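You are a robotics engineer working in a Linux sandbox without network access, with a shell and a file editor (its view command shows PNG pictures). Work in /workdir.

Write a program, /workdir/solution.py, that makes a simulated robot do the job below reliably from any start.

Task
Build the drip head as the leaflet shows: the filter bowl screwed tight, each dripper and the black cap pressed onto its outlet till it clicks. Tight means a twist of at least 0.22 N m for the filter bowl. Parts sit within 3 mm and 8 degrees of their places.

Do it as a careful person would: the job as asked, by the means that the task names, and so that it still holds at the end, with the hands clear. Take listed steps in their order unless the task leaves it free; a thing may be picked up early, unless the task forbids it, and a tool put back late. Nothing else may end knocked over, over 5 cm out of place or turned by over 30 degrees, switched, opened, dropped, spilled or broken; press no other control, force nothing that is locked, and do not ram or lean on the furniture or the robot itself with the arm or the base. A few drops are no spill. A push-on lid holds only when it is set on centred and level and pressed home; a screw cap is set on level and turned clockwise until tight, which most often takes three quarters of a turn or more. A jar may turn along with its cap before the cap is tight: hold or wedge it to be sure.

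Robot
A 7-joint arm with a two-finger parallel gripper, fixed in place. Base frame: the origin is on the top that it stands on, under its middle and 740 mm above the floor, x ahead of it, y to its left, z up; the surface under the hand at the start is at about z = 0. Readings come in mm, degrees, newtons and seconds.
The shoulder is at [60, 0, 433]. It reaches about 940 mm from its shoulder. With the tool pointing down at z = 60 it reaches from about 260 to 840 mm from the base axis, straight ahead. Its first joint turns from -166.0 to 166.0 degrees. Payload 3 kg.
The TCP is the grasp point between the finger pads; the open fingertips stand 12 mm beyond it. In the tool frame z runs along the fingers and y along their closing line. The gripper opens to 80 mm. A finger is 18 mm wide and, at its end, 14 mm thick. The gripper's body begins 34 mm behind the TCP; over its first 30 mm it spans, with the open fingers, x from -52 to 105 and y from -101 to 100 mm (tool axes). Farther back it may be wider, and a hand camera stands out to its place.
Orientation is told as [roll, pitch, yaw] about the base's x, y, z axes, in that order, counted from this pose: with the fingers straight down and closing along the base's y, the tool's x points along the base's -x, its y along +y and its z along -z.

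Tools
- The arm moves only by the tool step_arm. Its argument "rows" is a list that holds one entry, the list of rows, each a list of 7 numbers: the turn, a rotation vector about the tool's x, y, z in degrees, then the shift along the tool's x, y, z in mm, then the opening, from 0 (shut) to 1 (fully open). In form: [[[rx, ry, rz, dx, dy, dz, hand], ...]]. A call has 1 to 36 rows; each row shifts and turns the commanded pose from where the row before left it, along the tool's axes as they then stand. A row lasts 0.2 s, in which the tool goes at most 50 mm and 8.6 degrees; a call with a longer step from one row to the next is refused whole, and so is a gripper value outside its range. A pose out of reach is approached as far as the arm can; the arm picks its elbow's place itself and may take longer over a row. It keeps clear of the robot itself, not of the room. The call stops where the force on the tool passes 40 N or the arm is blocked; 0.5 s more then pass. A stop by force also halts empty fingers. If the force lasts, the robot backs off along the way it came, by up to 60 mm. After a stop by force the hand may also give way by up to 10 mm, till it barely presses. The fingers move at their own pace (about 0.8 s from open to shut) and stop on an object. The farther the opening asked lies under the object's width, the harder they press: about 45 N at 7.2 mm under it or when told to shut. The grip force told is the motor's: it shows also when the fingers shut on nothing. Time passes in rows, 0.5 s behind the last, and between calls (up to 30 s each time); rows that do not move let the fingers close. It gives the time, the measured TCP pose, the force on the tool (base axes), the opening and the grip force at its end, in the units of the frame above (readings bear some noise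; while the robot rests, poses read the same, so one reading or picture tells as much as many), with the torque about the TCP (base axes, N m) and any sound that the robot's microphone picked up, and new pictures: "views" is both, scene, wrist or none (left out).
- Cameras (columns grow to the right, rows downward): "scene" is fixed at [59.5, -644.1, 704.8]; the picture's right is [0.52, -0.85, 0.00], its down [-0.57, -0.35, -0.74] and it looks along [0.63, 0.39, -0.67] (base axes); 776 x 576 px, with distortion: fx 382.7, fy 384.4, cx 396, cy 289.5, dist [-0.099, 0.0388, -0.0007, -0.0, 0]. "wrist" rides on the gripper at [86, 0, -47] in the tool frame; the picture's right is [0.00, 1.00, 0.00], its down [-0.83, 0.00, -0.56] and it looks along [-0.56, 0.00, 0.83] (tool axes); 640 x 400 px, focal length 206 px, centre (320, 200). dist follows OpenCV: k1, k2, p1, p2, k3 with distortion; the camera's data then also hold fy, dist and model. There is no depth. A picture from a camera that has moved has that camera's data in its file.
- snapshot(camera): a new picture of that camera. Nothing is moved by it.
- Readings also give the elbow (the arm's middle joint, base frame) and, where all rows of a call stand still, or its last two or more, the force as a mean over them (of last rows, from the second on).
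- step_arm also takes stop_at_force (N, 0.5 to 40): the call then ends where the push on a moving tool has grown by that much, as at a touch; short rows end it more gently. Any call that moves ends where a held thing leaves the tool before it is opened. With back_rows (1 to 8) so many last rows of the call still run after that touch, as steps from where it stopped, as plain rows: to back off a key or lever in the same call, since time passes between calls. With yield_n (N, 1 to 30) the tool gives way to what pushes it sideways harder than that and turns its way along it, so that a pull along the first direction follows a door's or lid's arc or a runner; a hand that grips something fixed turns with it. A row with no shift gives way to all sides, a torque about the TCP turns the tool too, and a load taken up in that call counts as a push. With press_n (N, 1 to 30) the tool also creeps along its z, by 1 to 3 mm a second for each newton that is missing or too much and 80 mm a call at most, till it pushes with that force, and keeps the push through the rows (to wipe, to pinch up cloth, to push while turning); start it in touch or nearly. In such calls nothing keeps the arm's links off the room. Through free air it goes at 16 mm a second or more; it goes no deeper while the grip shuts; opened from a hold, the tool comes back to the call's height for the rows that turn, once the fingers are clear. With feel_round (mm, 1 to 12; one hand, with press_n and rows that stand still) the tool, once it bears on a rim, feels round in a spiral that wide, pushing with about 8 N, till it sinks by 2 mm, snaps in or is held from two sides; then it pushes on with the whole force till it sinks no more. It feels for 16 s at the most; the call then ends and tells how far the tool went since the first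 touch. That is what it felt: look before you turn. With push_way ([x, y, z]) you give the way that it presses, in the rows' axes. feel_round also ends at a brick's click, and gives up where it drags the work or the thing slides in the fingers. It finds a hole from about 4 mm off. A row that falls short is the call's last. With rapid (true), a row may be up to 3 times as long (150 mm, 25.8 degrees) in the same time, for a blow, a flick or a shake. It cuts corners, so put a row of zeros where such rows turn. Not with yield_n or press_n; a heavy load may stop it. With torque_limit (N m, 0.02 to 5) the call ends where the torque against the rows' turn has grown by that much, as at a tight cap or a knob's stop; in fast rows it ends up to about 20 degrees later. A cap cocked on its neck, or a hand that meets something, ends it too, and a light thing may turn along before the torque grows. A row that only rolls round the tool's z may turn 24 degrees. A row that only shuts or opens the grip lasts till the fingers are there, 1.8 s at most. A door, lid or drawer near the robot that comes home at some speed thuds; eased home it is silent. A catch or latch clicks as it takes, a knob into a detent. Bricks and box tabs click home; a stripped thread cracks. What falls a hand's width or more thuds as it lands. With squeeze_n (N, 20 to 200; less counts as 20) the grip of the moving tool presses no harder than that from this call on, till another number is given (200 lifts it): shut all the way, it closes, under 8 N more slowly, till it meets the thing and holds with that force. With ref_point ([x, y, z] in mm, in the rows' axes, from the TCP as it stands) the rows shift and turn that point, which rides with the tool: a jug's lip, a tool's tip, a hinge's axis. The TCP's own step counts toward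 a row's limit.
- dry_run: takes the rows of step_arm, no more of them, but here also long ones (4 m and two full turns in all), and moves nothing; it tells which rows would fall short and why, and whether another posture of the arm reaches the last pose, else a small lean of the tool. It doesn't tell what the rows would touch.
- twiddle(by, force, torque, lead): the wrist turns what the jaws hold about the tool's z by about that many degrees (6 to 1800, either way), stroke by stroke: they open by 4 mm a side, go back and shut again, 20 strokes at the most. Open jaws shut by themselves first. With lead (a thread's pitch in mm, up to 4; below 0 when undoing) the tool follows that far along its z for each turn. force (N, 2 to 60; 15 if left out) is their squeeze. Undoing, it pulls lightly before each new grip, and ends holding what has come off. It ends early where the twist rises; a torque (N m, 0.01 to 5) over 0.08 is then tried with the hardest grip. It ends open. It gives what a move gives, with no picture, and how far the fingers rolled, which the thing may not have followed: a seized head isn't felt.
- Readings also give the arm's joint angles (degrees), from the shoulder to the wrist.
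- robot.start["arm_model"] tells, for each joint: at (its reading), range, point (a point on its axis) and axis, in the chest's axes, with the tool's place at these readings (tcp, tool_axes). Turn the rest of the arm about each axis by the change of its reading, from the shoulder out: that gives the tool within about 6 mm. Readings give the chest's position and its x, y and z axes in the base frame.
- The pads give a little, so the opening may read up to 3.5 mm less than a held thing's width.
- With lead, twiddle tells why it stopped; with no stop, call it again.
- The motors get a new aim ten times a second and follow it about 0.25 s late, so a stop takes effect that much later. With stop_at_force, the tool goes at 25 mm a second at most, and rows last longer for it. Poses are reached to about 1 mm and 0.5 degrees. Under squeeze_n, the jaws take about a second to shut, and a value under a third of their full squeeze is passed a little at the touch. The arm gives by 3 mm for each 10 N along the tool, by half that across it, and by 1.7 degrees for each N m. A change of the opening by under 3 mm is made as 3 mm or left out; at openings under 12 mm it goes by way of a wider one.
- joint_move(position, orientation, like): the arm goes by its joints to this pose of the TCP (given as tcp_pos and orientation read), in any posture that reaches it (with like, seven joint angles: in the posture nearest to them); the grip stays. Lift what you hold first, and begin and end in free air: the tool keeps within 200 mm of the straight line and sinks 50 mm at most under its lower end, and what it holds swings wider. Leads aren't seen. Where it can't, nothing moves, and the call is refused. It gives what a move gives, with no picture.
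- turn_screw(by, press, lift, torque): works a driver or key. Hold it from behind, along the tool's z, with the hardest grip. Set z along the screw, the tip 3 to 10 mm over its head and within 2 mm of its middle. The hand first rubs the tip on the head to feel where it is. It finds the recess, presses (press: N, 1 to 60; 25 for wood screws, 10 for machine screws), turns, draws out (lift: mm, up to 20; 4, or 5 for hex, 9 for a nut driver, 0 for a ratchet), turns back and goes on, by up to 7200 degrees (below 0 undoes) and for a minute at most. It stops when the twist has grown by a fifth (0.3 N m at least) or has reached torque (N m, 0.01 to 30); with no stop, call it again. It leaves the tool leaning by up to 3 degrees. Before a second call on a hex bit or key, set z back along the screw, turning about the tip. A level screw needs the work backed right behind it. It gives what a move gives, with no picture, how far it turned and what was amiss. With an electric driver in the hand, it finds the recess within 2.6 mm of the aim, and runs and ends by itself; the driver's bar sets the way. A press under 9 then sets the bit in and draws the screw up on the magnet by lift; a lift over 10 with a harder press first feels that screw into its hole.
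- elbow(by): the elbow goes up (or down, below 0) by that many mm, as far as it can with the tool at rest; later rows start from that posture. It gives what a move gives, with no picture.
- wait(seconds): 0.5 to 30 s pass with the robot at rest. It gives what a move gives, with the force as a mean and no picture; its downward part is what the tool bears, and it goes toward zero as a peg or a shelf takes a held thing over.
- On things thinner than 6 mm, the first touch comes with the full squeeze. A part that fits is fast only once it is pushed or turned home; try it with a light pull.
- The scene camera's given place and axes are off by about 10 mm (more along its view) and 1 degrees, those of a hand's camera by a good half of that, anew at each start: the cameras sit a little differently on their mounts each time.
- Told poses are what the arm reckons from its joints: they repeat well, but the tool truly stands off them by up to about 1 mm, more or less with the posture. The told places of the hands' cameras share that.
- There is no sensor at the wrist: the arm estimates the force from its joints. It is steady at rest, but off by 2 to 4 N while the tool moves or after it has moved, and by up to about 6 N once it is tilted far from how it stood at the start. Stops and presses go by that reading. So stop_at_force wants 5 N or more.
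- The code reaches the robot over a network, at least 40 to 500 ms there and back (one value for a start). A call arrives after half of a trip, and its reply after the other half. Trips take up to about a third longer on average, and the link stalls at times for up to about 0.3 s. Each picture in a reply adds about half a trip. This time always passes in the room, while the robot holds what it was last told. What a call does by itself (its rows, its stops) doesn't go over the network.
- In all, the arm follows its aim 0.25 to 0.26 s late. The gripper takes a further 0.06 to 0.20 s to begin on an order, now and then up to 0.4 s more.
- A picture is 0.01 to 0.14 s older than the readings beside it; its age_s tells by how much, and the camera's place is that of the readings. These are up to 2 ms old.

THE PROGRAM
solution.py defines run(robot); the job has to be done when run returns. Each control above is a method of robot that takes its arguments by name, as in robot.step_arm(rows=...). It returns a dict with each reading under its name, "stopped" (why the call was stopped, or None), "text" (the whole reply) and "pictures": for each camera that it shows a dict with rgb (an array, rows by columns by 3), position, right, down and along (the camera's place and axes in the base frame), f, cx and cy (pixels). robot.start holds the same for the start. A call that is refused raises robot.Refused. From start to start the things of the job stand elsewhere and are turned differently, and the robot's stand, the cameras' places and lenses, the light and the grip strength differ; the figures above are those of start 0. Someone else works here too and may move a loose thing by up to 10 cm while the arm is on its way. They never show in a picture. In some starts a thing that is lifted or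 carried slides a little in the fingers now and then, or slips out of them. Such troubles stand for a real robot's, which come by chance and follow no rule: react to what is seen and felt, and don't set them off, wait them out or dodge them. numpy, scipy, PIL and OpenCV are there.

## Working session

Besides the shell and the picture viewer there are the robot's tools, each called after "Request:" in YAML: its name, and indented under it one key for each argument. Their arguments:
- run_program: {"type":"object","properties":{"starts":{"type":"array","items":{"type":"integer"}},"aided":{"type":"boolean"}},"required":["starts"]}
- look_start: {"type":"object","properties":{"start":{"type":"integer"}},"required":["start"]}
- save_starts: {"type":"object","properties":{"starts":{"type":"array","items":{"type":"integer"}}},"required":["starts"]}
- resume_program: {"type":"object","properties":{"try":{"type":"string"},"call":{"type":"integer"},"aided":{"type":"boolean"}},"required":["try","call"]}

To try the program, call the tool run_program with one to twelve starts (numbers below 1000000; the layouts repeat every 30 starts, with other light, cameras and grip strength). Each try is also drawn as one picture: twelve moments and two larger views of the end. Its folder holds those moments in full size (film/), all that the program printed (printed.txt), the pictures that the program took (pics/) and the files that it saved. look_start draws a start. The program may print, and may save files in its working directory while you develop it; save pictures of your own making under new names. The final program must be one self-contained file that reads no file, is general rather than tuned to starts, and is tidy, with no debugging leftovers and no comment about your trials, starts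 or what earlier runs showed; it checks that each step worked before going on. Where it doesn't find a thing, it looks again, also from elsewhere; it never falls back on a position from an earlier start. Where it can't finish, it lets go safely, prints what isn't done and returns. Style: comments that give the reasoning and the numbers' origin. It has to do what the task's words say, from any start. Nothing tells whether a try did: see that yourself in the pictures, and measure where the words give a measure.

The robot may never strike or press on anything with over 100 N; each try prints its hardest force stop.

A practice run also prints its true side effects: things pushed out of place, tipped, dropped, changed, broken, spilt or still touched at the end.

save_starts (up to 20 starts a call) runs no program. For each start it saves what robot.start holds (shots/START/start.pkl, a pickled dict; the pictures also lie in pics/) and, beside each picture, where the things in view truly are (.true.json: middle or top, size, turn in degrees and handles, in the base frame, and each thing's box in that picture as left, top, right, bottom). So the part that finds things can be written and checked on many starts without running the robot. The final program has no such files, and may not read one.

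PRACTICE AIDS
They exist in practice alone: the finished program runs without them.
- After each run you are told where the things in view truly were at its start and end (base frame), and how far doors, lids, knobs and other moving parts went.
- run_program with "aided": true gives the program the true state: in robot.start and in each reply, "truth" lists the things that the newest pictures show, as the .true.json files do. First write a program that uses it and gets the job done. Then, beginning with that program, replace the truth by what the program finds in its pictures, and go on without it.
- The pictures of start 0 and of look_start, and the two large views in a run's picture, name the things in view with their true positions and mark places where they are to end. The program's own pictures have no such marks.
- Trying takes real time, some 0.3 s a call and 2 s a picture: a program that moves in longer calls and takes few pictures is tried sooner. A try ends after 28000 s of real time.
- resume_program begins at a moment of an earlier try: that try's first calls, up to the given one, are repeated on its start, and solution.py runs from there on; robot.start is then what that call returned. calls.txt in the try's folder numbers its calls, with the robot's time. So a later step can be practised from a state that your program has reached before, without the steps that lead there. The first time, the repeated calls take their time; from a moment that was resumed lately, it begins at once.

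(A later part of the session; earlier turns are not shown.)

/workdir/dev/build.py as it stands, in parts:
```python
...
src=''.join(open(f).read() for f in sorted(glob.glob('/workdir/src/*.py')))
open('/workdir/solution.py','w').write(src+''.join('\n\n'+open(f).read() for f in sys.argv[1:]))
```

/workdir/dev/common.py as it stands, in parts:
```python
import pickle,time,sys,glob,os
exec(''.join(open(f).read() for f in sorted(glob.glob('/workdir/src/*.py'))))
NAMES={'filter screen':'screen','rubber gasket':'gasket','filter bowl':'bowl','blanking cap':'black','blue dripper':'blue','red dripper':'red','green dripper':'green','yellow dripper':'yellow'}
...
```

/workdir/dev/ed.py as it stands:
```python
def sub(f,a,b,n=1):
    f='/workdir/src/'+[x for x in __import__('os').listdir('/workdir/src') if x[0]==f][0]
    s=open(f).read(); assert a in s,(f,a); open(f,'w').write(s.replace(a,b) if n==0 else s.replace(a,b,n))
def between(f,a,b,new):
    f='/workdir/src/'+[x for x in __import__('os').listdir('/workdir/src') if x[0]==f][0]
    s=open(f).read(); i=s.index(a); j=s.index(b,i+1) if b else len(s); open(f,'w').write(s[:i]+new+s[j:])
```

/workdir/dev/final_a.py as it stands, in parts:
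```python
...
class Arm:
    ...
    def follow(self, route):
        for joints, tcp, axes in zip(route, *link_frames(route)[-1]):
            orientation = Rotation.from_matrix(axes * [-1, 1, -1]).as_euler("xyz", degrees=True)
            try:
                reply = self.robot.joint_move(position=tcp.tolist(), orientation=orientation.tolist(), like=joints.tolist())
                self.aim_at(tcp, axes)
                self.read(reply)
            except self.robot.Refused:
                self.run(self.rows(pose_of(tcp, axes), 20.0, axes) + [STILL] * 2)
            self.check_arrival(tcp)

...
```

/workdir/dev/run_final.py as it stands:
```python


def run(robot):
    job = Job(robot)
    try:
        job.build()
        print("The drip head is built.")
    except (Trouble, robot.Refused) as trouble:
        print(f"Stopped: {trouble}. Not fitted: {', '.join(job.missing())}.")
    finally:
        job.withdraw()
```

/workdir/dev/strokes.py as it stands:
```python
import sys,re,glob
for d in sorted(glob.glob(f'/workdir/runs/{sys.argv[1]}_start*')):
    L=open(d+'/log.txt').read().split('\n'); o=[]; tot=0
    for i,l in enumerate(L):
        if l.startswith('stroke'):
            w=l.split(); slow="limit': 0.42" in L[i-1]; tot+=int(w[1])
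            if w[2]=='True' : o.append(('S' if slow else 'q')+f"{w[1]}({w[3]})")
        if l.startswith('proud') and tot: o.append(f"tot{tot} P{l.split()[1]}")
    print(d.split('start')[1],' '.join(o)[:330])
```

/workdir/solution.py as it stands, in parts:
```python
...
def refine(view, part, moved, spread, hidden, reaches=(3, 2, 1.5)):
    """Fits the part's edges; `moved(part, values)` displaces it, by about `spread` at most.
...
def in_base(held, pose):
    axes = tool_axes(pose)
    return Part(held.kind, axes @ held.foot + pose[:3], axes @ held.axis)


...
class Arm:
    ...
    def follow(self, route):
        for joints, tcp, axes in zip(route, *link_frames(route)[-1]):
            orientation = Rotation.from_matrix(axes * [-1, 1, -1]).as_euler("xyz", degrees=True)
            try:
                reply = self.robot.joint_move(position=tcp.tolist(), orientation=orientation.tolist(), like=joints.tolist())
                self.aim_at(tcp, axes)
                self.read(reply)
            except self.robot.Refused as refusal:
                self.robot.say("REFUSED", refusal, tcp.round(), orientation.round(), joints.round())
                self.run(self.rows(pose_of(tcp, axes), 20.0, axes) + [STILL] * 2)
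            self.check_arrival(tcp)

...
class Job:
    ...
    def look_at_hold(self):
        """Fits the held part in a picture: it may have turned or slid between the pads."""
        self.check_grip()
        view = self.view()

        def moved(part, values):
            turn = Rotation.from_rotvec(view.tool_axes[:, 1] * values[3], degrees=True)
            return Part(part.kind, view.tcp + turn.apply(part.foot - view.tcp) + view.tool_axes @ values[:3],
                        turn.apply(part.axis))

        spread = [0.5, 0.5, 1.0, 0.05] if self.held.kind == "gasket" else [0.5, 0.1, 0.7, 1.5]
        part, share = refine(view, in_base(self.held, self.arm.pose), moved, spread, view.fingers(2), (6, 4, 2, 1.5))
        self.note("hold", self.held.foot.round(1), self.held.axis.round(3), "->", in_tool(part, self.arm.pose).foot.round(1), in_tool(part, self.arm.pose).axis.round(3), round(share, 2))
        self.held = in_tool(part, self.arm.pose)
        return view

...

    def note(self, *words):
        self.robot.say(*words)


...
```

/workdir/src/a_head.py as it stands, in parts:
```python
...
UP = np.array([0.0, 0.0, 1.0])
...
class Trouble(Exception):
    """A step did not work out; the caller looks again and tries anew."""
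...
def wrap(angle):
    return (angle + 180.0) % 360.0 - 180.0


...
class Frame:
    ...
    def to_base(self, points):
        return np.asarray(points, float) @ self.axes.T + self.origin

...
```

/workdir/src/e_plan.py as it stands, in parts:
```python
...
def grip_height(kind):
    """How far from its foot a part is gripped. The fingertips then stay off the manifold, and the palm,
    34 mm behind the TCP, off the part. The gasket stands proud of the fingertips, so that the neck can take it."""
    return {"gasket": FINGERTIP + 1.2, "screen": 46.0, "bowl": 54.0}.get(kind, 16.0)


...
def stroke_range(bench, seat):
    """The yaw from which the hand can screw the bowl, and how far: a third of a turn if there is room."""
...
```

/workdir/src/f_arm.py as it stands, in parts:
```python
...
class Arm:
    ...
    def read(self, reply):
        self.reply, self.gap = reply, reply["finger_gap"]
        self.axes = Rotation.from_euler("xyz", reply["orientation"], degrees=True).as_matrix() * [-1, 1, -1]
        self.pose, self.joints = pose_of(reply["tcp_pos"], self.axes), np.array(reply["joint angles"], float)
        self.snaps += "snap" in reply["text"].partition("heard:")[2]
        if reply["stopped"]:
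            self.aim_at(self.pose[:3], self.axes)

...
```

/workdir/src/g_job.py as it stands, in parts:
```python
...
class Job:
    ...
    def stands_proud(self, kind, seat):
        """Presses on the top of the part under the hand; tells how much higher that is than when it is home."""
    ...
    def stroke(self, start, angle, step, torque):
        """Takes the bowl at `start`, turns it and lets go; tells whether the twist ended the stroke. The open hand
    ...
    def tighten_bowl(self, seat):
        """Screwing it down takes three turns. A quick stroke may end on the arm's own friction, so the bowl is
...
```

```bash
cd /workdir; sed -n 208,248p runs/049_start46/log.txt | cut -c1-260; for r in 045 046 048 049; do python3 dev/strokes.py $r; done
```

```text
align [ 0.1  0.2 -0. ] [ 0.7 -0.9  0.5  0.  -0.2]
#174 step_arm 3  t254.0 [648.4, 34.4, 156.5] [0.1, 0.8, 113.5] F [-0.7, 0.9, 0.7] T [0.03, -0.02, 0.12] gap 50.7 30.2 q [4, 32, -1, 118, -1, 30, -109] mean force: [-0.68, 0.94, 0.7]
MARK hover_bowl_0 call 174
#175 step_arm 10 {'stop_at_force': 10.0} t256.6 [649.1, 33.8, 109.4] [0.1, 0.8, 113.5] F [-1.1, -0.8, 0.4] T [0.51, -0.13, 0.02] gap 50.7 30.3 q [4, 39, 0, 116, -1, 25, -109] 
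#176 step_arm 8 {'stop_at_force': 6.0} t258.1 [648.0, 33.1, 104.0] [0.2, 0.8, 113.5] F [-0.2, 0.0, 1.5] T [0.28, 0.09, 0.04] gap 50.3 29.5 q [4, 40, 0, 116, -1, 25, -109] stopped in row 5: the force on the tool changed by as much as was asked; the commanded po
bowl foot 50.7
#177 step_arm 14 {'torque_limit': 0.3} t262.3 [647.0, 34.2, 102.9] [0.0, 0.2, -6.8] F [-7.0, 0.8, 3.6] T [0.75, 0.16, -0.11] gap 50.3 29.7 q [26, 43, -21, 114, 30, 29, -10] 
#178 step_arm 1  t263.9 [647.0, 34.1, 102.8] [0.0, 0.2, -6.9] F [-0.1, -0.8, 1.8] T [0.57, 0.09, -0.14] gap 60.5 0.0 q [26, 43, -21, 114, 30, 29, -10] mean force: [-0.34, -0.65, 1.81]
#179 step_arm 2  t264.9 [648.8, 33.6, 102.7] [-0.3, -0.2, -6.9] F [-0.1, 0.5, 0.3] T [0.29, 0.23, -0.17] gap 60.5 0.2 q [26, 43, -21, 114, 30, 28, -10] 
#180 step_arm 18  t269.1 [649.2, 35.6, 96.9] [-0.2, -0.3, 118.3] F [-0.8, -0.1, 0.3] T [0.22, -0.18, -0.06] gap 60.5 0.1 q [0, 41, 3, 115, -4, 24, -112] 
#181 step_arm 3  t270.2 [648.6, 35.8, 97.0] [-0.3, -0.3, 113.3] F [0.3, -0.2, 1.0] T [0.49, 0.06, -0.22] gap 60.5 0.0 q [1, 40, 2, 115, -3, 24, -108] mean force: [0.08, -0.27, 0.84]
#182 step_arm 1 {'squeeze_n': 35.0} t271.9 [647.4, 35.3, 96.9] [0.0, -0.4, 113.3] F [-4.1, 0.1, 1.1] T [0.56, -0.13, -0.14] gap 50.7 29.7 q [1, 40, 2, 115, -3, 24, -108] mean force: [-3.15, -0.12, 1.25]
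#183 step_arm 14 {'torque_limit': 0.3} t277.1 [649.0, 34.1, 95.7] [0.0, -0.3, -2.7] F [-1.0, -0.2, 0.5] T [0.37, -0.14, -0.04] gap 50.7 29.6 q [24, 43, -19, 114, 30, 27, -14] stopped in row 13: the torque grew by the amount asked; the commanded pose is now the
stroke 116 True -0.04
#184 step_arm 1  t278.1 [649.0, 34.1, 95.7] [0.0, -0.3, -2.6] F [-0.7, -0.1, 0.1] T [0.38, -0.12, 0.0] gap 61.6 0.0 q [24, 43, -19, 114, 30, 27, -14] mean force: [-0.77, -0.08, 0.07]
#185 step_arm 18  t282.3 [647.8, 34.7, 97.3] [0.0, 0.1, 118.9] F [-1.4, -1.1, 2.0] T [0.35, -0.25, -0.06] gap 61.6 0.0 q [0, 40, 3, 115, -5, 24, -112] 
#186 step_arm 3  t283.5 [647.8, 34.6, 97.1] [0.0, 0.0, 113.7] F [-0.8, -1.3, 1.3] T [0.27, -0.04, -0.34] gap 61.6 0.1 q [1, 40, 2, 115, -4, 24, -108] mean force: [-0.92, -1.36, 1.32]
#187 step_arm 1 {'squeeze_n': 35.0} t284.9 [647.6, 34.6, 97.1] [0.0, 0.0, 113.7] F [-1.0, -1.2, 1.4] T [0.35, -0.13, -0.3] gap 51.1 30.3 q [1, 40, 2, 115, -4, 24, -108] mean force: [-0.94, -1.22, 1.51]
#188 step_arm 32 {'torque_limit': 0.42} t288.3 [647.6, 34.6, 97.0] [0.0, 0.0, 108.2] F [-1.4, -0.6, 1.9] T [0.28, -0.14, 0.07] gap 51.1 29.9 q [2, 40, 2, 115, -2, 24, -103] stopped in row 9: the torque grew by the amount asked; the commanded pose is now the me
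stroke 5 True 0.07
#189 step_arm 1  t289.2 [647.6, 34.6, 97.0] [0.0, 0.0, 108.2] F [-1.3, -0.3, 1.9] T [0.28, -0.14, 0.11] gap 62.0 0.0 q [2, 40, 2, 115, -2, 24, -103] mean force: [-1.31, -0.37, 1.89]
#190 step_arm 4  t290.6 [647.5, 34.4, 142.8] [0.0, 0.0, 108.2] F [-1.6, -0.3, 0.7] T [0.42, -0.17, -0.22] gap 62.0 0.0 q [1, 34, 2, 118, -2, 28, -103] mean force: [-1.69, -0.25, 1.09]
#191 step_arm 1  t292.0 [647.5, 34.5, 142.7] [0.0, 0.0, 108.2] F [-1.6, -0.3, 0.7] T [0.42, -0.17, -0.22] gap 17.2 0.1 q [1, 34, 2, 118, -2, 28, -103] mean force: [-1.62, -0.28, 0.72]
#192 step_arm 31 {'stop_at_force': 10.0} t297.3 [647.7, 34.2, 129.2] [0.0, 0.0, 108.2] F [-0.7, -1.0, 1.1] T [0.42, -0.07, -0.01] gap 17.2 0.1 q [1, 36, 2, 117, -3, 27, -103] stopped in row 23: the force on the tool changed by as much as was asked; the command
proud 6.7
#193 step_arm 2  t298.2 [647.9, 34.8, 149.4] [0.0, 0.0, 108.2] F [-0.2, -0.7, -0.5] T [0.47, -0.05, 0.04] gap 17.2 0.0 q [1, 33, 2, 118, -3, 29, -103] 
#194 step_arm 1  t299.6 [647.9, 34.8, 149.3] [0.0, 0.0, 108.2] F [-0.2, -0.7, -0.5] T [0.47, -0.06, 0.03] gap 62.0 0.1 q [1, 33, 2, 118, -3, 29, -103] mean force: [-0.25, -0.69, -0.54]
#195 step_arm 18  t303.8 [647.7, 34.6, 96.7] [0.0, 0.1, -12.0] F [-0.4, -0.5, 1.7] T [0.13, -0.02, 0.15] gap 62.0 0.1 q [23, 43, -18, 114, 27, 27, -3] 
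#196 step_arm 3  t305.0 [647.8, 34.6, 96.9] [0.0, 0.1, -6.8] F [0.2, -0.5, 1.3] T [0.42, 0.0, 0.02] gap 62.0 0.1 q [22, 42, -17, 114, 26, 27, -7] mean force: [0.25, -0.49, 1.25]
#197 step_arm 1 {'squeeze_n': 35.0} t306.5 [647.7, 34.1, 96.9] [0.0, 0.0, -6.8] F [0.4, -0.5, 1.5] T [0.42, 0.07, 0.07] gap 50.7 30.0 q [22, 42, -17, 114, 26, 27, -7] mean force: [0.46, -0.73, 1.61]
#198 step_arm 14 {'torque_limit': 1.5} t309.9 [647.9, 34.2, 98.2] [0.0, 0.0, 113.5] F [-0.7, -1.0, 1.4] T [0.41, -0.17, -0.07] gap 50.7 30.2 q [-2, 40, 5, 115, -8, 25, -105] 
stroke -120 False -0.07
#199 step_arm 1  t310.8 [647.9, 34.3, 98.2] [0.0, 0.0, 113.5] F [-0.6, -0.5, 1.4] T [0.41, -0.19, -0.09] gap 61.6 0.2 q [-2, 40, 5, 115, -8, 25, -105] mean force: [-0.69, -0.62, 1.39]
#200 step_arm 18  t315.0 [648.2, 34.8, 97.8] [0.2, 0.2, -11.8] F [-0.4, 0.0, 2.4] T [0.24, -0.04, -0.03] gap 61.6 0.1 q [23, 43, -18, 114, 28, 28, -4] 
#201 step_arm 3  t316.2 [648.2, 34.3, 97.7] [0.1, 0.2, -6.6] F [0.3, 0.5, 0.6] T [0.14, -0.1, -0.16] gap 61.6 0.1 q [22, 42, -17, 114, 26, 27, -8] mean force: [0.29, 0.48, 0.69]
#202 step_arm 1 {'squeeze_n': 35.0} t318.0 [648.0, 34.1, 97.7] [0.0, 0.1, -6.6] F [2.9, -1.2, 0.8] T [0.23, -0.03, -0.18] gap 50.3 30.6 q [22, 42, -18, 114, 26, 27, -8] mean force: [2.06, -0.77, 0.77]
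#203 step_arm 14 {'torque_limit': 1.5} t321.4 [647.6, 34.7, 98.7] [0.1, 0.1, 113.7] F [-2.4, -2.2, 3.6] T [0.29, 0.01, -0.16] gap 50.3 30.1 q [-2, 40, 5, 115, -8, 25, -105] 
stroke -120 False -0.16
#204 step_arm 1  t322.4 [647.6, 34.5, 97.7] [0.1, 0.1, 113.2] F [-1.5, -0.6, 1.3] T [0.32, -0.15, 0.03] gap 62.4 0.1 q [-2, 40, 5, 115, -8, 25, -104] mean force: [-1.72, -1.18, 1.91]
TROUBLE the bowl jams before it is down
#205 step_arm 3  t323.5 [647.4, 34.3, 138.0] [0.0, 0.2, 113.2] F [-1.6, -0.3, 1.4] T [0.49, -0.11, -0.11] gap 62.4 0.1 q [-3, 35, 6, 117, -7, 28, -105] 
40 
43 
45 
46 q76(-0.03) q38(-0.01) q23(0.02) S10(-0.04) tot315 P5.1 q18(0.02) q23(-0.09) q62(-0.04) q120(0.08) q112(-0.05) q41(-0.41) S-1(0.05) tot930 P-0.1
47 q8(-0.04) q91(-0.27) S-1(-0.07) tot1082 P-0.2
48 
50 
52 q119(0.11) q67(0.17) q73(0.18) q115(0.15) q87(0.15) q117(0.03) q84(-0.08) q57(-0.06)
55 q118(-0.66) S0(-0.21) tot957 P-0.6
57 q119(-0.22) S-1(0.06) tot958 P-0.3
58 q15(-0.05) q54(0.22) q3(0.1) S17(-0.23) tot976 P-0.0
59 q119(-0.21) S2(-0.16) tot1081 P-0.6
60 q13(0.18) q73(0.09) S12(0.24) q3(0.16) S1(0.12) tot970 P-0.1
61 q120(0.43) S0(-0.02) tot961 P-0.1
62 q119(0.21) S3(-0.27) tot962 P-0.1
63 q4(-0.02) S3(-0.13) tot970 P-0.3
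64 q120(0.23) S0(0.12) tot960 P-0.2
65 q120(0.14) S0(-0.03) tot964 P0.2
66 q120(0.37) S0(0.12) tot963 P-0.3
67 q2(-0.05) S4(0.18) tot969 P-0.1
68 q31(-0.22) q71(-0.15) q92(-0.49) S-1(-0.22) tot963 P-1.3
69 q7(0.11) q94(0.51) S23(0.26) q103(0.16) q94(-0.08) S1(-0.13) tot971 P-0.7
70 q1(0.05) S0(0.0) tot962 P-0.2
71 q119(-0.27) S0(0.06) tot962 P-0.4
42 q120(0.24) S0(0.07) tot963 P-0.0
43 q120(-0.3) S1(-0.13) tot964 P-0.1
44 q115(0.22) q43(-0.39) S0(-0.03) tot1024 P-0.2
45 q120(-0.02) S1(0.08) tot965 P-0.4
47 q120(-0.21) S0(0.13) tot965 P-0.0
48 
50 q120(0.26) S0(-0.16) tot962 P-0.4
51 q45(0.13) q19(0.04) q72(0.1) q38(0.16) q84(-0.11) S0(0.28) tot954 P-0.3
52 q120(0.52) S1(0.05) tot961 P-0.0
53 q25(0.01) q73(0.05) S5(0.24) tot970 P-0.3
54 q1(-0.41) S1(-0.05) tot990 P-0.1
58 q59(0.12) q42(-0.35) S-1(-0.03) tot965 P-0.0
30 q120(0.32) S0(-0.21) tot963 P0.1
31 q2(-0.36) S-1(0.38) tot961 P0.2
32 q50(0.28) q48(-0.23) S-1(0.15) tot965 P0.2
34 q2(0.1) S9(-0.04) q0(0.09) S7(-0.07) q1(-0.04) S4(0.0) tot989 P-0.2
35 q119(-0.32) S-1(0.13) tot962 P0.3
36 q33(0.03) q120(0.28) q23(0.05) q111(-0.15) S6(-0.23) tot968 P0.1
37 q120(0.07) S0(0.25) tot961 P-0.7
39 q120(0.4) S1(-0.18) tot963 P-0.8
41 q3(0.11) S8(-0.09) q0(0.24) S7(0.11) q0(0.18) S9(-0.09) q1(-0.31) S0(-0.16) tot989 P-0.2
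46 q116(-0.04) S5(0.07) tot121 P6.7 q119(0.03) S0(-0.13) tot962 P-0.1
49 q119(-0.41) S-1(0.23) tot965 P-0.3
56 q120(0.02) S0(-0.03) tot960 P-0.0
```

```bash
cd /workdir; cat > /tmp/e.py <<'EOF'
exec(open('/workdir/dev/ed.py').read())
between('g','    def tighten_bowl','        if self.stands_proud("bowl", seat) > 2.5:','''    def tighten_bowl(self, seat):
        """Screwing it down takes three turns. A stroke may end on the arm's own friction, so the bowl is tight
        only when two slow ones in a row stall: 0.42 N m is the 0.22 asked and the reading's error.
        A bowl that jams is backed off again."""
        first, sweep = stroke_range(self.bench, seat)
        start = np.array([*self.frame.to_base(seat + UP * (grip_height("bowl") + 4)), first, 0])
        turned, snug, stalls = sweep, False, 0
        while stalls < 2:
            if turned > 2000:
                raise Trouble("the bowl does not get tight")
            if snug:
                snug = self.stroke(start, 24.0, 0.8, 0.42) and wrap(first - self.arm.pose[3]) < 10
                stalls = stalls + 1 if snug else 0
            else:
                snug = self.stroke(start, sweep, 10.0, 0.3) or turned > 3 * 360
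            turned += wrap(first - self.arm.pose[3])
''')
EOF
python3 /tmp/e.py; grep -n -A26 "def tighten_bowl" src/g_job.py; for s in 31 36 41 46; do echo == $s; grep -n -E "^(hover|PLAN|TROUBLE)" runs/049_start$s/log.txt | grep -B2 -A2 "has moved" | cut -c1-220; done
```

```text
419:    def tighten_bowl(self, seat):
420-        """Screwing it down takes three turns. A stroke may end on the arm's own friction, so the bowl is tight
421-        only when two slow ones in a row stall: 0.42 N m is the 0.22 asked and the reading's error.
422-        A bowl that jams is backed off again."""
423-        first, sweep = stroke_range(self.bench, seat)
424-        start = np.array([*self.frame.to_base(seat + UP * (grip_height("bowl") + 4)), first, 0])
425-        turned, snug, stalls = sweep, False, 0
426-        while stalls < 2:
427-            if turned > 2000:
428-                raise Trouble("the bowl does not get tight")
429-            if snug:
430-                snug = self.stroke(start, 24.0, 0.8, 0.42) and wrap(first - self.arm.pose[3]) < 10
431-                stalls = stalls + 1 if snug else 0
432-            else:
433-                snug = self.stroke(start, sweep, 10.0, 0.3) or turned > 3 * 360
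434-            turned += wrap(first - self.arm.pose[3])
435-        if self.stands_proud("bowl", seat) > 2.5:
436-            self.arm.grip(loose_opening("bowl", 12))
437-            for _ in range(int(turned / sweep) + 1):
438-                self.stroke(start - [0, 0, 0, sweep, 0], -sweep, 10.0, 1.5)
439-            raise Trouble("the bowl jams before it is down")
440-
441-    def click_home(self, kind, seat):
442-        if not self.held:
443-            self.arm.grip(0.0, squeeze_n=45.0)
444-            self.held = in_tool(Part(kind, self.frame.to_base(seat), UP), self.arm.pose)
445-        for force in (25.0, 31.0, 37.0):    # a click takes up to 25 N, and the reading may be 4 N off
== 31
654:PLAN yellow(729.3,431.3,10.0|48 m0.94 c1.00) [730.6 432.8 15.4 227.8 10.0] 34.0 [635.7 331.0 15.2 140.0 10.0] 52 shift
658:hover yellow(729.3,431.3,10.0|48 m0.94 c1.00) yellow(729.3,431.3,10.0|48 m1.00 c0.00) 0.0 1.0
659:TROUBLE the yellow part has moved
664:PLAN yellow(732.4,498.8,10.0|126 m0.94 c0.92) [731.2 500.4 22.8 231.0 30.0] 47.0 [662.8 280.2 22.6 -130.0 30.0] 164 shift
668:hover yellow(732.4,498.8,10.0|126 m0.94 c0.92) yellow(732.6,498.2,10.0|127 m1.00 c0.00) 0.9 1.0
== 36
551:PLAN black(725.0,3.4,10.0|up m0.83 c0.87) [725.0 3.4 16.0 -15.0 0.0] 34.0 [616.1 245.7 52.0 -41.7 0.0] 9 mount
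555:hover black(725.0,3.4,10.0|up m0.83 c0.87) black(722.9,2.3,10.0|up m1.00 c0.00) 0.0 1.0
556:TROUBLE the black part has moved
561:PLAN black(688.1,96.6,10.0|up m0.89 c0.85) [688.1 96.6 16.8 -180.0 -30.0] 34.0 [616.1 245.7 52.0 228.3 -30.0] 36 mount
566:hover black(688.1,96.6,10.0|up m0.89 c0.85) black(686.6,96.4,10.0|up m1.00 c0.00) 0.9 0.55
== 41
487:PLAN black(309.4,694.6,10.0|up m0.90 c0.97) [309.4 694.6 16.0 -90.0 0.0] 34.0 [305.2 528.0 52.0 268.3 0.0] 6 mount
493:hover black(309.4,694.6,10.0|up m0.90 c0.97) black(310.6,696.1,10.0|up m1.00 c0.00) 0.0 1.0
494:TROUBLE the black part has moved
501:PLAN black(307.9,765.8,10.0|up m0.84 c1.00) [307.9 765.8 16.3 -90.0 20.0] 34.0 [305.2 528.0 52.0 178.3 20.0] 29 mount
507:hover black(307.9,765.8,10.0|up m0.84 c1.00) black(307.8,765.8,10.0|up m1.00 c0.00) 0.82 1.0
== 46
556:PLAN black(726.7,150.4,10.0|up m0.91 c0.96) [726.7 150.4 16.0 -180.0 -10.0] 34.0 [661.8 184.9 51.8 219.7 -10.0] 13 mount
561:hover black(726.7,150.4,10.0|up m0.91 c0.96) black(729.4,149.9,10.0|up m1.00 c0.00) 0.0 0.92
562:TROUBLE the black part has moved
567:PLAN black(771.3,194.6,10.0|up m0.90 c1.00) [771.3 194.6 16.0 150.0 0.0] 34.0 [661.8 184.9 51.8 129.7 0.0] 9 mount
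571:hover black(771.3,194.6,10.0|up m0.90 c1.00) black(770.7,195.2,10.0|up m1.00 c0.00) 0.87 1.0
```

```bash
cd /workdir; cat > dev/final.py <<'EOF'
"""writes the clean solution.py"""
import glob,re
s=''.join(open(f).read() for f in sorted(glob.glob('/workdir/src/*.py')))
s=s[:s.index('\n    def note(self')]
s=''.join(l for l in s.splitlines(True) if not re.match(r'\s*(self\.note\(|self\.robot\.(mark|say)\(|print\("T:)',l)).replace('Refused as refusal:','Refused:')
s=s.replace('part, share = refine(view, in_base(self.held','part, _ = refine(view, in_base(self.held')
open('/workdir/solution.py','w').write(s+open('/workdir/dev/run_final.py').read()); compile(open('/workdir/solution.py').read(),'s','exec')
EOF
python3 dev/final.py; cat > dev/lint.py <<'EOF'
import ast,re,sys,builtins
src=open('/workdir/solution.py').read(); t=ast.parse(src)
loads=[n.id for n in ast.walk(t) if isinstance(n,ast.Name) and isinstance(n.ctx,ast.Load)]+[n.attr for n in ast.walk(t) if isinstance(n,ast.Attribute) and isinstance(n.ctx,ast.Load)]
top=set()
for n in t.body:
    if isinstance(n,(ast.FunctionDef,ast.ClassDef)): top.add(n.name)
    elif isinstance(n,ast.Assign):
        top|={m.id for g in n.targets for m in ast.walk(g) if isinstance(m,ast.Name)}
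    elif isinstance(n,(ast.Import,ast.ImportFrom)): top|={(a.asname or a.name) for a in n.names}
print('unused top',[x for x in top if x not in loads])
for c in t.body:
    if isinstance(c,ast.ClassDef):
        for f in c.body:
            if isinstance(f,ast.FunctionDef) and f.name not in loads and not f.name.startswith('__'): print('unused method',c.name,f.name)
print('unused attrs',{n.attr for n in ast.walk(t) if isinstance(n,ast.Attribute) and isinstance(n.ctx,ast.Store)}-set(loads))
fs=[f for c in t.body for f in ([c] if isinstance(c,ast.FunctionDef) else c.body if isinstance(c,ast.ClassDef) else []) if isinstance(f,ast.FunctionDef)]
for f in fs:
    st={n.id for n in ast.walk(f) if isinstance(n,ast.Name) and isinstance(n.ctx,ast.Store)}|{n.arg for n in ast.walk(f) if isinstance(n,ast.arg)}|{n.name for n in ast.walk(f) if isinstance(n,(ast.FunctionDef,ast.ExceptHandler)) and n is not f and n.name}
    ld={n.id for n in ast.walk(f) if isinstance(n,ast.Name) and isinstance(n.ctx,ast.Load)}
    if st-ld-{'_','self'}: print('unused local',f.name,st-ld-{'_','self'})
    if ld-st-top-set(dir(builtins)): print('UNDEFINED',f.name,ld-st-top-set(dir(builtins)))
print('long lines',[(i+1,len(l)) for i,l in enumerate(src.splitlines()) if len(l)>125])
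print(re.findall(r'.*(?:note\(|\.say\(|\.mark\(|truth|print\(|open\().*',src))
EOF
python3 dev/lint.py; wc solution.py
```

```text
unused top []
unused attrs set()
long lines [(838, 127), (854, 141), (1429, 126), (1444, 126), (1492, 126), (1743, 126), (1833, 133), (2001, 130)]
['        print("The drip head is built.")', '        print(f"Stopped: {trouble}. Not fitted: {\', \'.join(job.missing())}.")']
  2131  13808 112223 solution.py
```

Request:
run_program:
  starts: [72,73,74,75,76,77,78,79,80,81,82,83]

```text
start 72: the program ran to its end; ended at 837 s after 520 calls; force stops 0; side effects: none; picture: runs/050_start72/film.png
truly, at the start (base frame, mm): filter screen middle [620.0, 33.0, 31.0], turned 140.0 degrees; rubber gasket middle [748.0, -118.0, 12.0], turned 78.0 degrees; filter bowl middle [717.0, -24.0, 27.0], turned 73.0 degrees; blue dripper middle [671.0, 124.0, 10.0], turned 94.0 degrees; red dripper middle [640.0, -129.0, 10.0], turned 174.0 degrees; blanking cap middle [676.0, 172.0, 10.0], turned 32.0 degrees; yellow dripper middle [720.0, 66.0, 10.0], turned -9.0 degrees; red dripper middle [747.0, 387.0, 10.0], turned 15.0 degrees; green dripper middle [575.0, -120.0, 10.0], turned -130.0 degrees; leaflet middle [356.0, 58.0, 133.0], turned 84.0 degrees; ignition lead boot middle [158.0, 146.0, 7.0], turned 87.0 degrees; ignition lead boot middle [162.0, 206.0, 7.0], turned 87.0 degrees
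truly, at the end (base frame, mm): rubber gasket middle [566.0, 32.0, 38.0], turned 74.0 degrees; filter bowl middle [565.0, 32.0, 75.0], turned -86.0 degrees; blue dripper middle [570.0, 107.0, 51.0], turned 144.0 degrees; red dripper middle [572.0, 145.0, 51.0], turned -139.0 degrees; blanking cap middle [574.0, 182.0, 46.0], turned 14.0 degrees; yellow dripper middle [576.0, 220.0, 51.0], turned -91.0 degrees; red dripper middle [578.0, 258.0, 51.0], turned -64.0 degrees; green dripper middle [581.0, 296.0, 51.0], turned -15.0 degrees; long axle sleeve middle [709.0, 439.0, 19.0], turned 87.0 degrees; short collar middle [713.0, 504.0, 6.0], turned 87.0 degrees; nylon sheave middle [785.0, 450.0, 8.0], turned 87.0 degrees; leaflet middle [356.0, 58.0, 133.0], turned 84.0 degrees; short collar middle [716.0, 559.0, 6.0], turned 87.0 degrees; nylon sheave middle [790.0, 539.0, 8.0], turned 87.0 degrees; leaflet middle [399.0, 678.0, 133.0], turned 87.0 degrees; cap nut middle [801.0, 634.0, 11.0], turned 87.0 degrees
The drip head is built.

start 73: the program ran to its end; ended at 932 s after 617 calls; force stops 0; side effects: none; picture: runs/050_start73/film.png
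truly, at the start (base frame, mm): filter screen middle [597.0, 418.0, 31.0], turned -85.0 degrees; rubber gasket middle [592.0, 514.0, 12.0], turned 137.0 degrees; filter bowl middle [508.0, 447.0, 27.0], turned 42.0 degrees; blue dripper middle [396.0, 585.0, 10.0], turned -76.0 degrees; red dripper middle [436.0, 673.0, 10.0], turned -117.0 degrees; blanking cap middle [170.0, 562.0, 10.0], turned 79.0 degrees; yellow dripper middle [322.0, 634.0, 10.0], turned 56.0 degrees; red dripper middle [282.0, 780.0, 10.0], turned -176.0 degrees; green dripper middle [553.0, 593.0, 10.0], turned 120.0 degrees; leaflet middle [129.0, 384.0, 133.0], turned 128.0 degrees
truly, at the end (base frame, mm): rubber gasket middle [356.0, 475.0, 38.0], turned 149.0 degrees; filter bowl middle [356.0, 475.0, 75.0], turned 156.0 degrees; blue dripper middle [301.0, 526.0, 51.0], turned -10.0 degrees; red dripper middle [274.0, 552.0, 51.0], turned -69.0 degrees; blanking cap middle [246.0, 578.0, 46.0], turned 35.0 degrees; yellow dripper middle [218.0, 604.0, 51.0], turned -178.0 degrees; red dripper middle [191.0, 630.0, 51.0], turned 152.0 degrees; green dripper middle [163.0, 656.0, 51.0], turned 104.0 degrees; long axle sleeve middle [136.0, 847.0, 19.0], turned 137.0 degrees; leaflet middle [129.0, 384.0, 133.0], turned 128.0 degrees; short collar middle [89.0, 891.0, 6.0], turned 137.0 degrees; nylon sheave middle [177.0, 911.0, 8.0], turned 137.0 degrees; short collar middle [49.0, 929.0, 6.0], turned 137.0 degrees; nylon sheave middle [111.0, 973.0, 8.0], turned 137.0 degrees
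The drip head is built.

start 74: the program ran to its end; ended at 1061 s after 572 calls; force stops 0; side effects: none; picture: runs/050_start74/film.png
truly, at the start (base frame, mm): filter screen middle [719.0, -21.0, 31.0], turned -67.0 degrees; rubber gasket middle [777.0, -93.0, 12.0], turned 91.0 degrees; filter bowl middle [652.0, 273.0, 27.0], turned -124.0 degrees; blue dripper middle [575.0, 419.0, 10.0], turned -133.0 degrees; red dripper middle [827.0, 18.0, 10.0], turned 150.0 degrees; blanking cap middle [633.0, 177.0, 10.0], turned 1.0 degrees; yellow dripper middle [640.0, 58.0, 10.0], turned 63.0 degrees; red dripper middle [660.0, 109.0, 10.0], turned 129.0 degrees; green dripper middle [678.0, -161.0, 10.0], turned 61.0 degrees; leaflet middle [366.0, 116.0, 133.0], turned 80.0 degrees; ignition lead boot middle [169.0, 125.0, 7.0], turned 91.0 degrees
truly, at the end (base frame, mm): rubber gasket middle [585.0, 45.0, 38.0], turned 93.0 degrees; filter bowl middle [584.0, 45.0, 75.0], turned -83.0 degrees; blue dripper middle [582.0, 120.0, 51.0], turned -65.0 degrees; red dripper middle [578.0, 272.0, 51.0], turned -133.0 degrees; blanking cap middle [580.0, 196.0, 46.0], turned -43.0 degrees; yellow dripper middle [579.0, 234.0, 51.0], turned -68.0 degrees; red dripper middle [581.0, 158.0, 51.0], turned 50.0 degrees; green dripper middle [577.0, 310.0, 51.0], turned -59.0 degrees; long axle sleeve middle [694.0, 463.0, 19.0], turned 91.0 degrees; leaflet middle [366.0, 116.0, 133.0], turned 80.0 degrees; short collar middle [692.0, 528.0, 6.0], turned 91.0 degrees; nylon sheave middle [768.0, 479.0, 8.0], turned 91.0 degrees; short collar middle [691.0, 583.0, 6.0], turned 91.0 degrees; nylon sheave middle [766.0, 569.0, 8.0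], turned 91.0 degrees; leaflet middle [365.0, 675.0, 133.0], turned 91.0 degrees; cap nut middle [769.0, 664.0, 11.0], turned 91.0 degrees
The drip head is built.

start 75: the program ran to its end; ended at 844 s after 511 calls; force stops 0; side effects: none; picture: runs/050_start75/film.png
truly, at the start (base frame, mm): filter screen middle [718.0, 295.0, 31.0], turned 79.0 degrees; rubber gasket middle [735.0, 10.0, 12.0], turned 93.0 degrees; filter bowl middle [639.0, -33.0, 27.0], turned -179.0 degrees; blue dripper middle [732.0, 425.0, 10.0], turned 10.0 degrees; red dripper middle [683.0, 389.0, 10.0], turned 14.0 degrees; blanking cap middle [759.0, 221.0, 10.0], turned 153.0 degrees; yellow dripper middle [674.0, 257.0, 10.0], turned -98.0 degrees; red dripper middle [617.0, 227.0, 10.0], turned 7.0 degrees; green dripper middle [599.0, 463.0, 10.0], turned 34.0 degrees; leaflet middle [395.0, 169.0, 133.0], turned 93.0 degrees; long axle sleeve middle [633.0, 565.0, 19.0], turned 93.0 degrees
truly, at the end (base frame, mm): rubber gasket middle [537.0, 144.0, 38.0], turned 96.0 degrees; filter bowl middle [537.0, 144.0, 75.0], turned -97.0 degrees; blue dripper middle [533.0, 219.0, 51.0], turned -58.0 degrees; red dripper middle [524.0, 371.0, 51.0], turned -65.0 degrees; blanking cap middle [528.0, 295.0, 46.0], turned 156.0 degrees; yellow dripper middle [526.0, 333.0, 51.0], turned -58.0 degrees; red dripper middle [531.0, 257.0, 51.0], turned -24.0 degrees; green dripper middle [522.0, 409.0, 51.0], turned -158.0 degrees; long axle sleeve middle [633.0, 565.0, 19.0], turned 93.0 degrees; leaflet middle [395.0, 169.0, 133.0], turned 93.0 degrees; short collar middle [630.0, 630.0, 6.0], turned 93.0 degrees; nylon sheave middle [707.0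, 585.0, 8.0], turned 93.0 degrees; short collar middle [626.0, 685.0, 6.0], turned 93.0 degrees; nylon sheave middle [702.0, 674.0, 8.0], turned 93.0 degrees; leaflet middle [298.0, 767.0, 133.0], turned 93.0 degrees; cap nut middle [702.0, 770.0, 11.0], turned 93.0 degrees
The drip head is built.

start 76: the program ran to its end; ended at 867 s after 533 calls; force stops 0; side effects: none; picture: runs/050_start76/film.png
truly, at the start (base frame, mm): filter screen middle [852.0, 84.0, 31.0], turned -17.0 degrees; rubber gasket middle [824.0, -128.0, 12.0], turned 85.0 degrees; filter bowl middle [739.0, -104.0, 27.0], turned -29.0 degrees; blue dripper middle [760.0, 331.0, 10.0], turned -118.0 degrees; red dripper middle [742.0, -187.0, 10.0], turned 43.0 degrees; blanking cap middle [761.0, 36.0, 10.0], turned 139.0 degrees; yellow dripper middle [663.0, -112.0, 10.0], turned 175.0 degrees; red dripper middle [774.0, 207.0, 10.0], turned -180.0 degrees; green dripper middle [849.0, 188.0, 10.0], turned 58.0 degrees; leaflet middle [510.0, 149.0, 133.0], turned 85.0 degrees
truly, at the end (base frame, mm): filter bowl middle [648.0, 34.0, 75.0], turned -67.0 degrees; blue dripper middle [655.0, 109.0, 51.0], turned -106.0 degrees; red dripper middle [669.0, 260.0, 51.0], turned -86.0 degrees; blanking cap middle [662.0, 185.0, 46.0], turned 134.0 degrees; yellow dripper middle [665.0, 222.0, 51.0], turned -147.0 degrees; red dripper middle [658.0, 147.0, 51.0], turned -85.0 degrees; green dripper middle [672.0, 298.0, 51.0], turned -70.0 degrees; leaflet middle [510.0, 149.0, 133.0], turned 85.0 degrees; long axle sleeve middle [805.0, 437.0, 19.0], turned 85.0 degrees; short collar middle [811.0, 501.0, 6.0], turned 85.0 degrees; nylon sheave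 middle [881.0, 445.0, 8.0], turned 85.0 degrees; short collar middle [816.0, 556.0, 6.0], turned 85.0 degrees; nylon sheave middle [890.0, 534.0, 8.0], turned 85.0 degrees; leaflet middle [503.0, 685.0, 133.0], turned 85.0 degrees; cap nut middle [903.0, 628.0, 11.0], turned 85.0 degrees; cap nut middle [846.0, 664.0, 11.0], turned 85.0 degrees
The drip head is built.

start 77: the program ran to its end; ended at 762 s after 525 calls; force stops 0; side effects: none; picture: runs/050_start77/film.png
truly, at the start (base frame, mm): filter screen middle [691.0, 220.0, 31.0], turned 92.0 degrees; rubber gasket middle [760.0, -64.0, 12.0], turned 93.0 degrees; filter bowl middle [693.0, 47.0, 27.0], turned -44.0 degrees; blue dripper middle [656.0, 329.0, 10.0], turned -159.0 degrees; red dripper middle [600.0, -84.0, 10.0], turned 7.0 degrees; blanking cap middle [634.0, 257.0, 10.0], turned 167.0 degrees; yellow dripper middle [599.0, -13.0, 10.0], turned -4.0 degrees; red dripper middle [625.0, 131.0, 10.0], turned -178.0 degrees; green dripper middle [763.0, 289.0, 10.0], turned 24.0 degrees; leaflet middle [400.0, 75.0, 133.0], turned 94.0 degrees
truly, at the end (base frame, mm): rubber gasket middle [565.0, 71.0, 38.0], turned 94.0 degrees; filter bowl middle [564.0, 72.0, 75.0], turned -73.0 degrees; blue dripper middle [560.0, 146.0, 51.0], turned 112.0 degrees; red dripper middle [553.0, 298.0, 51.0], turned 87.0 degrees; blanking cap middle [556.0, 222.0, 46.0], turned -162.0 degrees; yellow dripper middle [555.0, 260.0, 51.0], turned 22.0 degrees; red dripper middle [558.0, 184.0, 51.0], turned -121.0 degrees; green dripper middle [551.0, 336.0, 51.0], turned -54.0 degrees; long axle sleeve middle [664.0, 492.0, 19.0], turned 93.0 degrees; short collar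 middle [661.0, 557.0, 6.0], turned 93.0 degrees; nylon sheave middle [738.0, 510.0, 8.0], turned 93.0 degrees; leaflet middle [400.0, 75.0, 133.0], turned 94.0 degrees; short collar middle [658.0, 612.0, 6.0], turned 93.0 degrees; nylon sheave middle [734.0, 600.0, 8.0], turned 93.0 degrees
The drip head is built.

start 78: the program ran to its end; ended at 916 s after 507 calls; force stops 0; side effects: none; picture: runs/050_start78/film.png
truly, at the start (base frame, mm): filter screen middle [541.0, -75.0, 31.0], turned -130.0 degrees; rubber gasket middle [735.0, -72.0, 12.0], turned 89.0 degrees; filter bowl middle [681.0, 38.0, 27.0], turned -52.0 degrees; blue dripper middle [676.0, 168.0, 10.0], turned 70.0 degrees; red dripper middle [657.0, -100.0, 10.0], turned -56.0 degrees; blanking cap middle [694.0, 360.0, 10.0], turned 59.0 degrees; yellow dripper middle [586.0, 356.0, 10.0], turned 30.0 degrees; red dripper middle [754.0, 252.0, 10.0], turned -112.0 degrees; green dripper middle [751.0, 369.0, 10.0], turned -113.0 degrees; leaflet middle [340.0, 256.0, 133.0], turned 84.0 degrees; ignition lead boot middle [123.0, 212.0, 7.0], turned 92.0 degrees; ignition lead boot middle [125.0, 152.0, 7.0], turned 92.0 degrees; long axle sleeve middle [649.0, 491.0, 19.0], turned 92.0 degrees
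truly, at the end (base frame, mm): filter bowl middle [540.0, 73.0, 75.0], turned -62.0 degrees; red dripper middle [534.0, 300.0, 51.0], turned -60.0 degrees; blanking cap middle [536.0, 224.0, 46.0], turned 61.0 degrees; yellow dripper middle [535.0, 262.0, 51.0], turned 89.0 degrees; red dripper middle [537.0, 186.0, 51.0], turned -91.0 degrees; green dripper middle [533.0, 338.0, 51.0], turned -88.0 degrees; leaflet middle [340.0, 256.0, 133.0], turned 84.0 degrees; long axle sleeve middle [649.0, 491.0, 19.0], turned 92.0 degrees; short collar middle [647.0, 556.0, 6.0], turned 92.0 degrees; nylon sheave middle [723.0, 508.0, 8.0], turned 92.0 degrees; nylon sheave middle [721.0, 598.0, 8.0], turned 92.0 degrees; leaflet middle [319.0, 703.0, 133.0], turned 92.0 degrees; cap nut middle [723.0, 693.0, 11.0], turned 92.0 degrees
The drip head is built.

start 79: the program ran to its end; ended at 1166 s after 614 calls; force stops 0; side effects: none; picture: runs/050_start79/film.png
truly, at the start (base frame, mm): filter screen middle [612.0, -114.0, 31.0], turned -103.0 degrees; rubber gasket middle [808.0, -151.0, 12.0], turned 86.0 degrees; filter bowl middle [788.0, 25.0, 27.0], turned -41.0 degrees; blue dripper middle [679.0, 132.0, 10.0], turned -16.0 degrees; red dripper middle [583.0, 381.0, 10.0], turned 178.0 degrees; blanking cap middle [696.0, -7.0, 10.0], turned 141.0 degrees; yellow dripper middle [725.0, 282.0, 10.0], turned -16.0 degrees; red dripper middle [704.0, 78.0, 10.0], turned 53.0 degrees; green dripper middle [751.0, 143.0, 10.0], turned 103.0 degrees; leaflet middle [420.0, 86.0, 133.0], turned 73.0 degrees
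truly, at the end (base frame, mm): rubber gasket middle [629.0, 7.0, 38.0], turned 83.0 degrees; filter bowl middle [628.0, 7.0, 75.0], turned 113.0 degrees; blue dripper middle [633.0, 82.0, 51.0], turned -113.0 degrees; red dripper middle [644.0, 233.0, 51.0], turned -72.0 degrees; blanking cap middle [639.0, 157.0, 46.0], turned -177.0 degrees; yellow dripper middle [641.0, 195.0, 51.0], turned 18.0 degrees; red dripper middle [636.0, 120.0, 51.0], turned -116.0 degrees; green dripper middle [647.0, 271.0, 51.0], turned -62.0 degrees; long axle sleeve middle [777.0, 413.0, 19.0], turned 86.0 degrees; short collar middle [781.0, 477.0, 6.0], turned 86.0 degrees; leaflet middle [420.0, 86.0, 133.0], turned 73.0 degrees; nylon sheave middle [853.0, 422.0, 8.0], turned 86.0 degrees; short collar middle [785.0, 532.0, 6.0], turned 86.0 degrees; nylon sheave middle [859.0, 512.0, 8.0], turned 86.0 degrees; leaflet middle [469.0, 654.0, 133.0], turned 86.0 degrees; cap nut middle [870.0, 606.0, 11.0], turned 86.0 degrees
The drip head is built.

start 80: the program ran to its end; ended at 828 s after 532 calls; force stops 0; side effects: none; picture: runs/050_start80/film.png
truly, at the start (base frame, mm): filter screen middle [340.0, 442.0, 31.0], turned -99.0 degrees; rubber gasket middle [494.0, 468.0, 12.0], turned 131.0 degrees; filter bowl middle [329.0, 560.0, 27.0], turned 87.0 degrees; blue dripper middle [171.0, 608.0, 10.0], turned -167.0 degrees; red dripper middle [456.0, 396.0, 10.0], turned 65.0 degrees; blanking cap middle [396.0, 657.0, 10.0], turned -152.0 degrees; yellow dripper middle [-19.0, 730.0, 10.0], turned -120.0 degrees; red dripper middle [61.0, 714.0, 10.0], turned 157.0 degrees; green dripper middle [182.0, 700.0, 10.0], turned 7.0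 degrees; leaflet middle [99.0, 355.0, 133.0], turned 144.0 degrees
truly, at the end (base frame, mm): filter bowl middle [262.0, 437.0, 75.0], turned -6.0 degrees; blue dripper middle [210.0, 491.0, 51.0], turned 33.0 degrees; red dripper middle [104.0, 600.0, 51.0], turned 123.0 degrees; blanking cap middle [157.0, 546.0, 46.0], turned -152.0 degrees; yellow dripper middle [130.0, 573.0, 51.0], turned 128.0 degrees; red dripper middle [183.0, 519.0, 51.0], turned 131.0 degrees; green dripper middle [77.0, 628.0, 51.0], turned -3.0 degrees; long axle sleeve middle [59.0, 819.0, 19.0], turned 134.0 degrees; leaflet middle [99.0, 355.0, 133.0], turned 144.0 degrees; short collar middle [14.0, 866.0, 6.0], turned 134.0 degrees; nylon sheave middle [103.0, 882.0, 8.0], turned 134.0 degrees; short collar middle [-24.0, 905.0, 6.0], turned 134.0 degrees; nylon sheave middle [40.0, 947.0, 8.0], turned 134.0 degrees; leaflet middle [-326.0, 752.0, 133.0], turned 134.0 degrees; cap nut middle [-22.0, 1018.0, 11.0], turned 134.0 degrees; cap nut middle [-86.0, 998.0, 11.0], turned 134.0 degrees
The drip head is built.

start 81: the program ran to its end; ended at 943 s after 524 calls; force stops 0; side effects: none; picture: runs/050_start81/film.png
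truly, at the start (base frame, mm): filter screen middle [559.0, -141.0, 31.0], turned -163.0 degrees; rubber gasket middle [741.0, -104.0, 12.0], turned 89.0 degrees; filter bowl middle [556.0, -49.0, 27.0], turned 174.0 degrees; blue dripper middle [669.0, -61.0, 10.0], turned 86.0 degrees; red dripper middle [640.0, 396.0, 10.0], turned 179.0 degrees; blanking cap middle [607.0, 36.0, 10.0], turned 23.0 degrees; yellow dripper middle [710.0, 136.0, 10.0], turned -62.0 degrees; red dripper middle [798.0, 92.0, 10.0], turned 16.0 degrees; green dripper middle [739.0, 36.0, 10.0], turned 116.0 degrees; leaflet middle [331.0, 81.0, 133.0], turned 81.0 degrees
truly, at the end (base frame, mm): rubber gasket middle [553.0, 43.0, 38.0], turned 88.0 degrees; filter bowl middle [554.0, 44.0, 75.0], turned 111.0 degrees; blue dripper middle [555.0, 119.0, 51.0], turned 68.0 degrees; red dripper middle [557.0, 270.0, 51.0], turned 89.0 degrees; blanking cap middle [556.0, 194.0, 46.0], turned 81.0 degrees; yellow dripper middle [557.0, 232.0, 51.0], turned -42.0 degrees; red dripper middle [555.0, 156.0, 51.0], turned -62.0 degrees; green dripper middle [558.0, 308.0, 51.0], turned 19.0 degrees; long axle sleeve middle [680.0, 457.0, 19.0], turned 89.0 degrees; short collar middle [681.0, 522.0, 6.0], turned 89.0 degrees; nylon sheave middle [755.0, 470.0, 8.0], turned 89.0 degrees; leaflet middle [331.0, 81.0, 133.0], turned 81.0 degrees; short collar middle [682.0, 577.0, 6.0], turned 89.0 degrees; nylon sheave middle [757.0, 560.0, 8.0], turned 89.0 degrees; leaflet middle [360.0, 682.0, 133.0], turned 89.0 degrees; cap nut middle [763.0, 655.0, 11.0], turned 89.0 degrees
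The drip head is built.

start 82: the program ran to its end; ended at 799 s after 529 calls; force stops 0; side effects: none; picture: runs/050_start82/film.png
truly, at the start (base frame, mm): filter screen middle [678.0, 203.0, 31.0], turned 174.0 degrees; rubber gasket middle [713.0, -18.0, 12.0], turned 90.0 degrees; filter bowl middle [618.0, 40.0, 27.0], turned 57.0 degrees; blue dripper middle [692.0, 97.0, 10.0], turned 48.0 degrees; red dripper middle [553.0, -67.0, 10.0], turned -100.0 degrees; blanking cap middle [616.0, 285.0, 10.0], turned 54.0 degrees; yellow dripper middle [672.0, 455.0, 10.0], turned 8.0 degrees; red dripper middle [693.0, 328.0, 10.0], turned -128.0 degrees; green dripper middle [753.0, 366.0, 10.0], turned -99.0 degrees; leaflet middle [328.0, 157.0, 133.0], turned 75.0 degrees
truly, at the end (base frame, mm): rubber gasket middle [523.0, 127.0, 38.0], turned 101.0 degrees; filter bowl middle [523.0, 127.0, 75.0], turned -66.0 degrees; blue dripper middle [522.0, 202.0, 51.0], turned 60.0 degrees; red dripper middle [522.0, 354.0, 51.0], turned -101.0 degrees; blanking cap middle [522.0, 278.0, 46.0], turned 25.0 degrees; yellow dripper middle [522.0, 316.0, 51.0], turned 90.0 degrees; red dripper middle [522.0, 240.0, 51.0], turned -71.0 degrees; green dripper middle [522.0, 392.0, 51.0], turned -92.0 degrees; long axle sleeve middle [642.0, 542.0, 19.0], turned 90.0 degrees; short collar middle [642.0, 607.0, 6.0], turned 90.0 degrees; nylon sheave middle [717.0, 557.0, 8.0], turned 90.0 degrees; leaflet middle [328.0, 157.0, 133.0], turned 75.0 degrees; short collar middle [642.0, 662.0, 6.0], turned 90.0 degrees; nylon sheave middle [717.0, 647.0, 8.0], turned 90.0 degrees; leaflet middle [318.0, 761.0, 133.0], turned 90.0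 degrees; cap nut middle [722.0, 742.0, 11.0], turned 90.0 degrees
The drip head is built.

start 83: the program ran to its end; ended at 58 s after 38 calls; force stops 0; side effects: none; picture: runs/050_start83/film.png
truly, at the start (base frame, mm): filter screen middle [702.0, -21.0, 31.0], turned -136.0 degrees; rubber gasket middle [775.0, -1.0, 12.0], turned 92.0 degrees; filter bowl middle [772.0, 360.0, 27.0], turned -11.0 degrees; blue dripper middle [735.0, 241.0, 10.0], turned 177.0 degrees; red dripper middle [563.0, -11.0, 10.0], turned 112.0 degrees; blanking cap middle [672.0, 304.0, 10.0], turned 19.0 degrees; yellow dripper middle [671.0, 116.0, 10.0], turned -157.0 degrees; red dripper middle [665.0, 343.0, 10.0], turned 6.0 degrees; green dripper middle [810.0, 132.0, 10.0], turned 16.0 degrees
truly, at the end (base frame, mm): filter screen middle [702.0, -21.0, 31.0], turned -136.0 degrees; rubber gasket middle [775.0, -1.0, 12.0], turned 92.0 degrees; filter bowl middle [772.0, 360.0, 27.0], turned -11.0 degrees; blue dripper middle [735.0, 241.0, 10.0], turned 177.0 degrees; red dripper middle [563.0, -11.0, 10.0], turned 112.0 degrees; blanking cap middle [672.0, 304.0, 10.0], turned 19.0 degrees; yellow dripper middle [671.0, 116.0, 10.0], turned -157.0 degrees; red dripper middle [665.0, 343.0, 10.0], turned 6.0 degrees; green dripper middle [810.0, 132.0, 10.0], turned 16.0 degrees; leaflet middle [392.0, 225.0, 133.0], turned 95.0 degrees
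Stopped: the leaflet could not be read. Not fitted: bowl, gasket, blue, green, red, yellow, screen, black.
```

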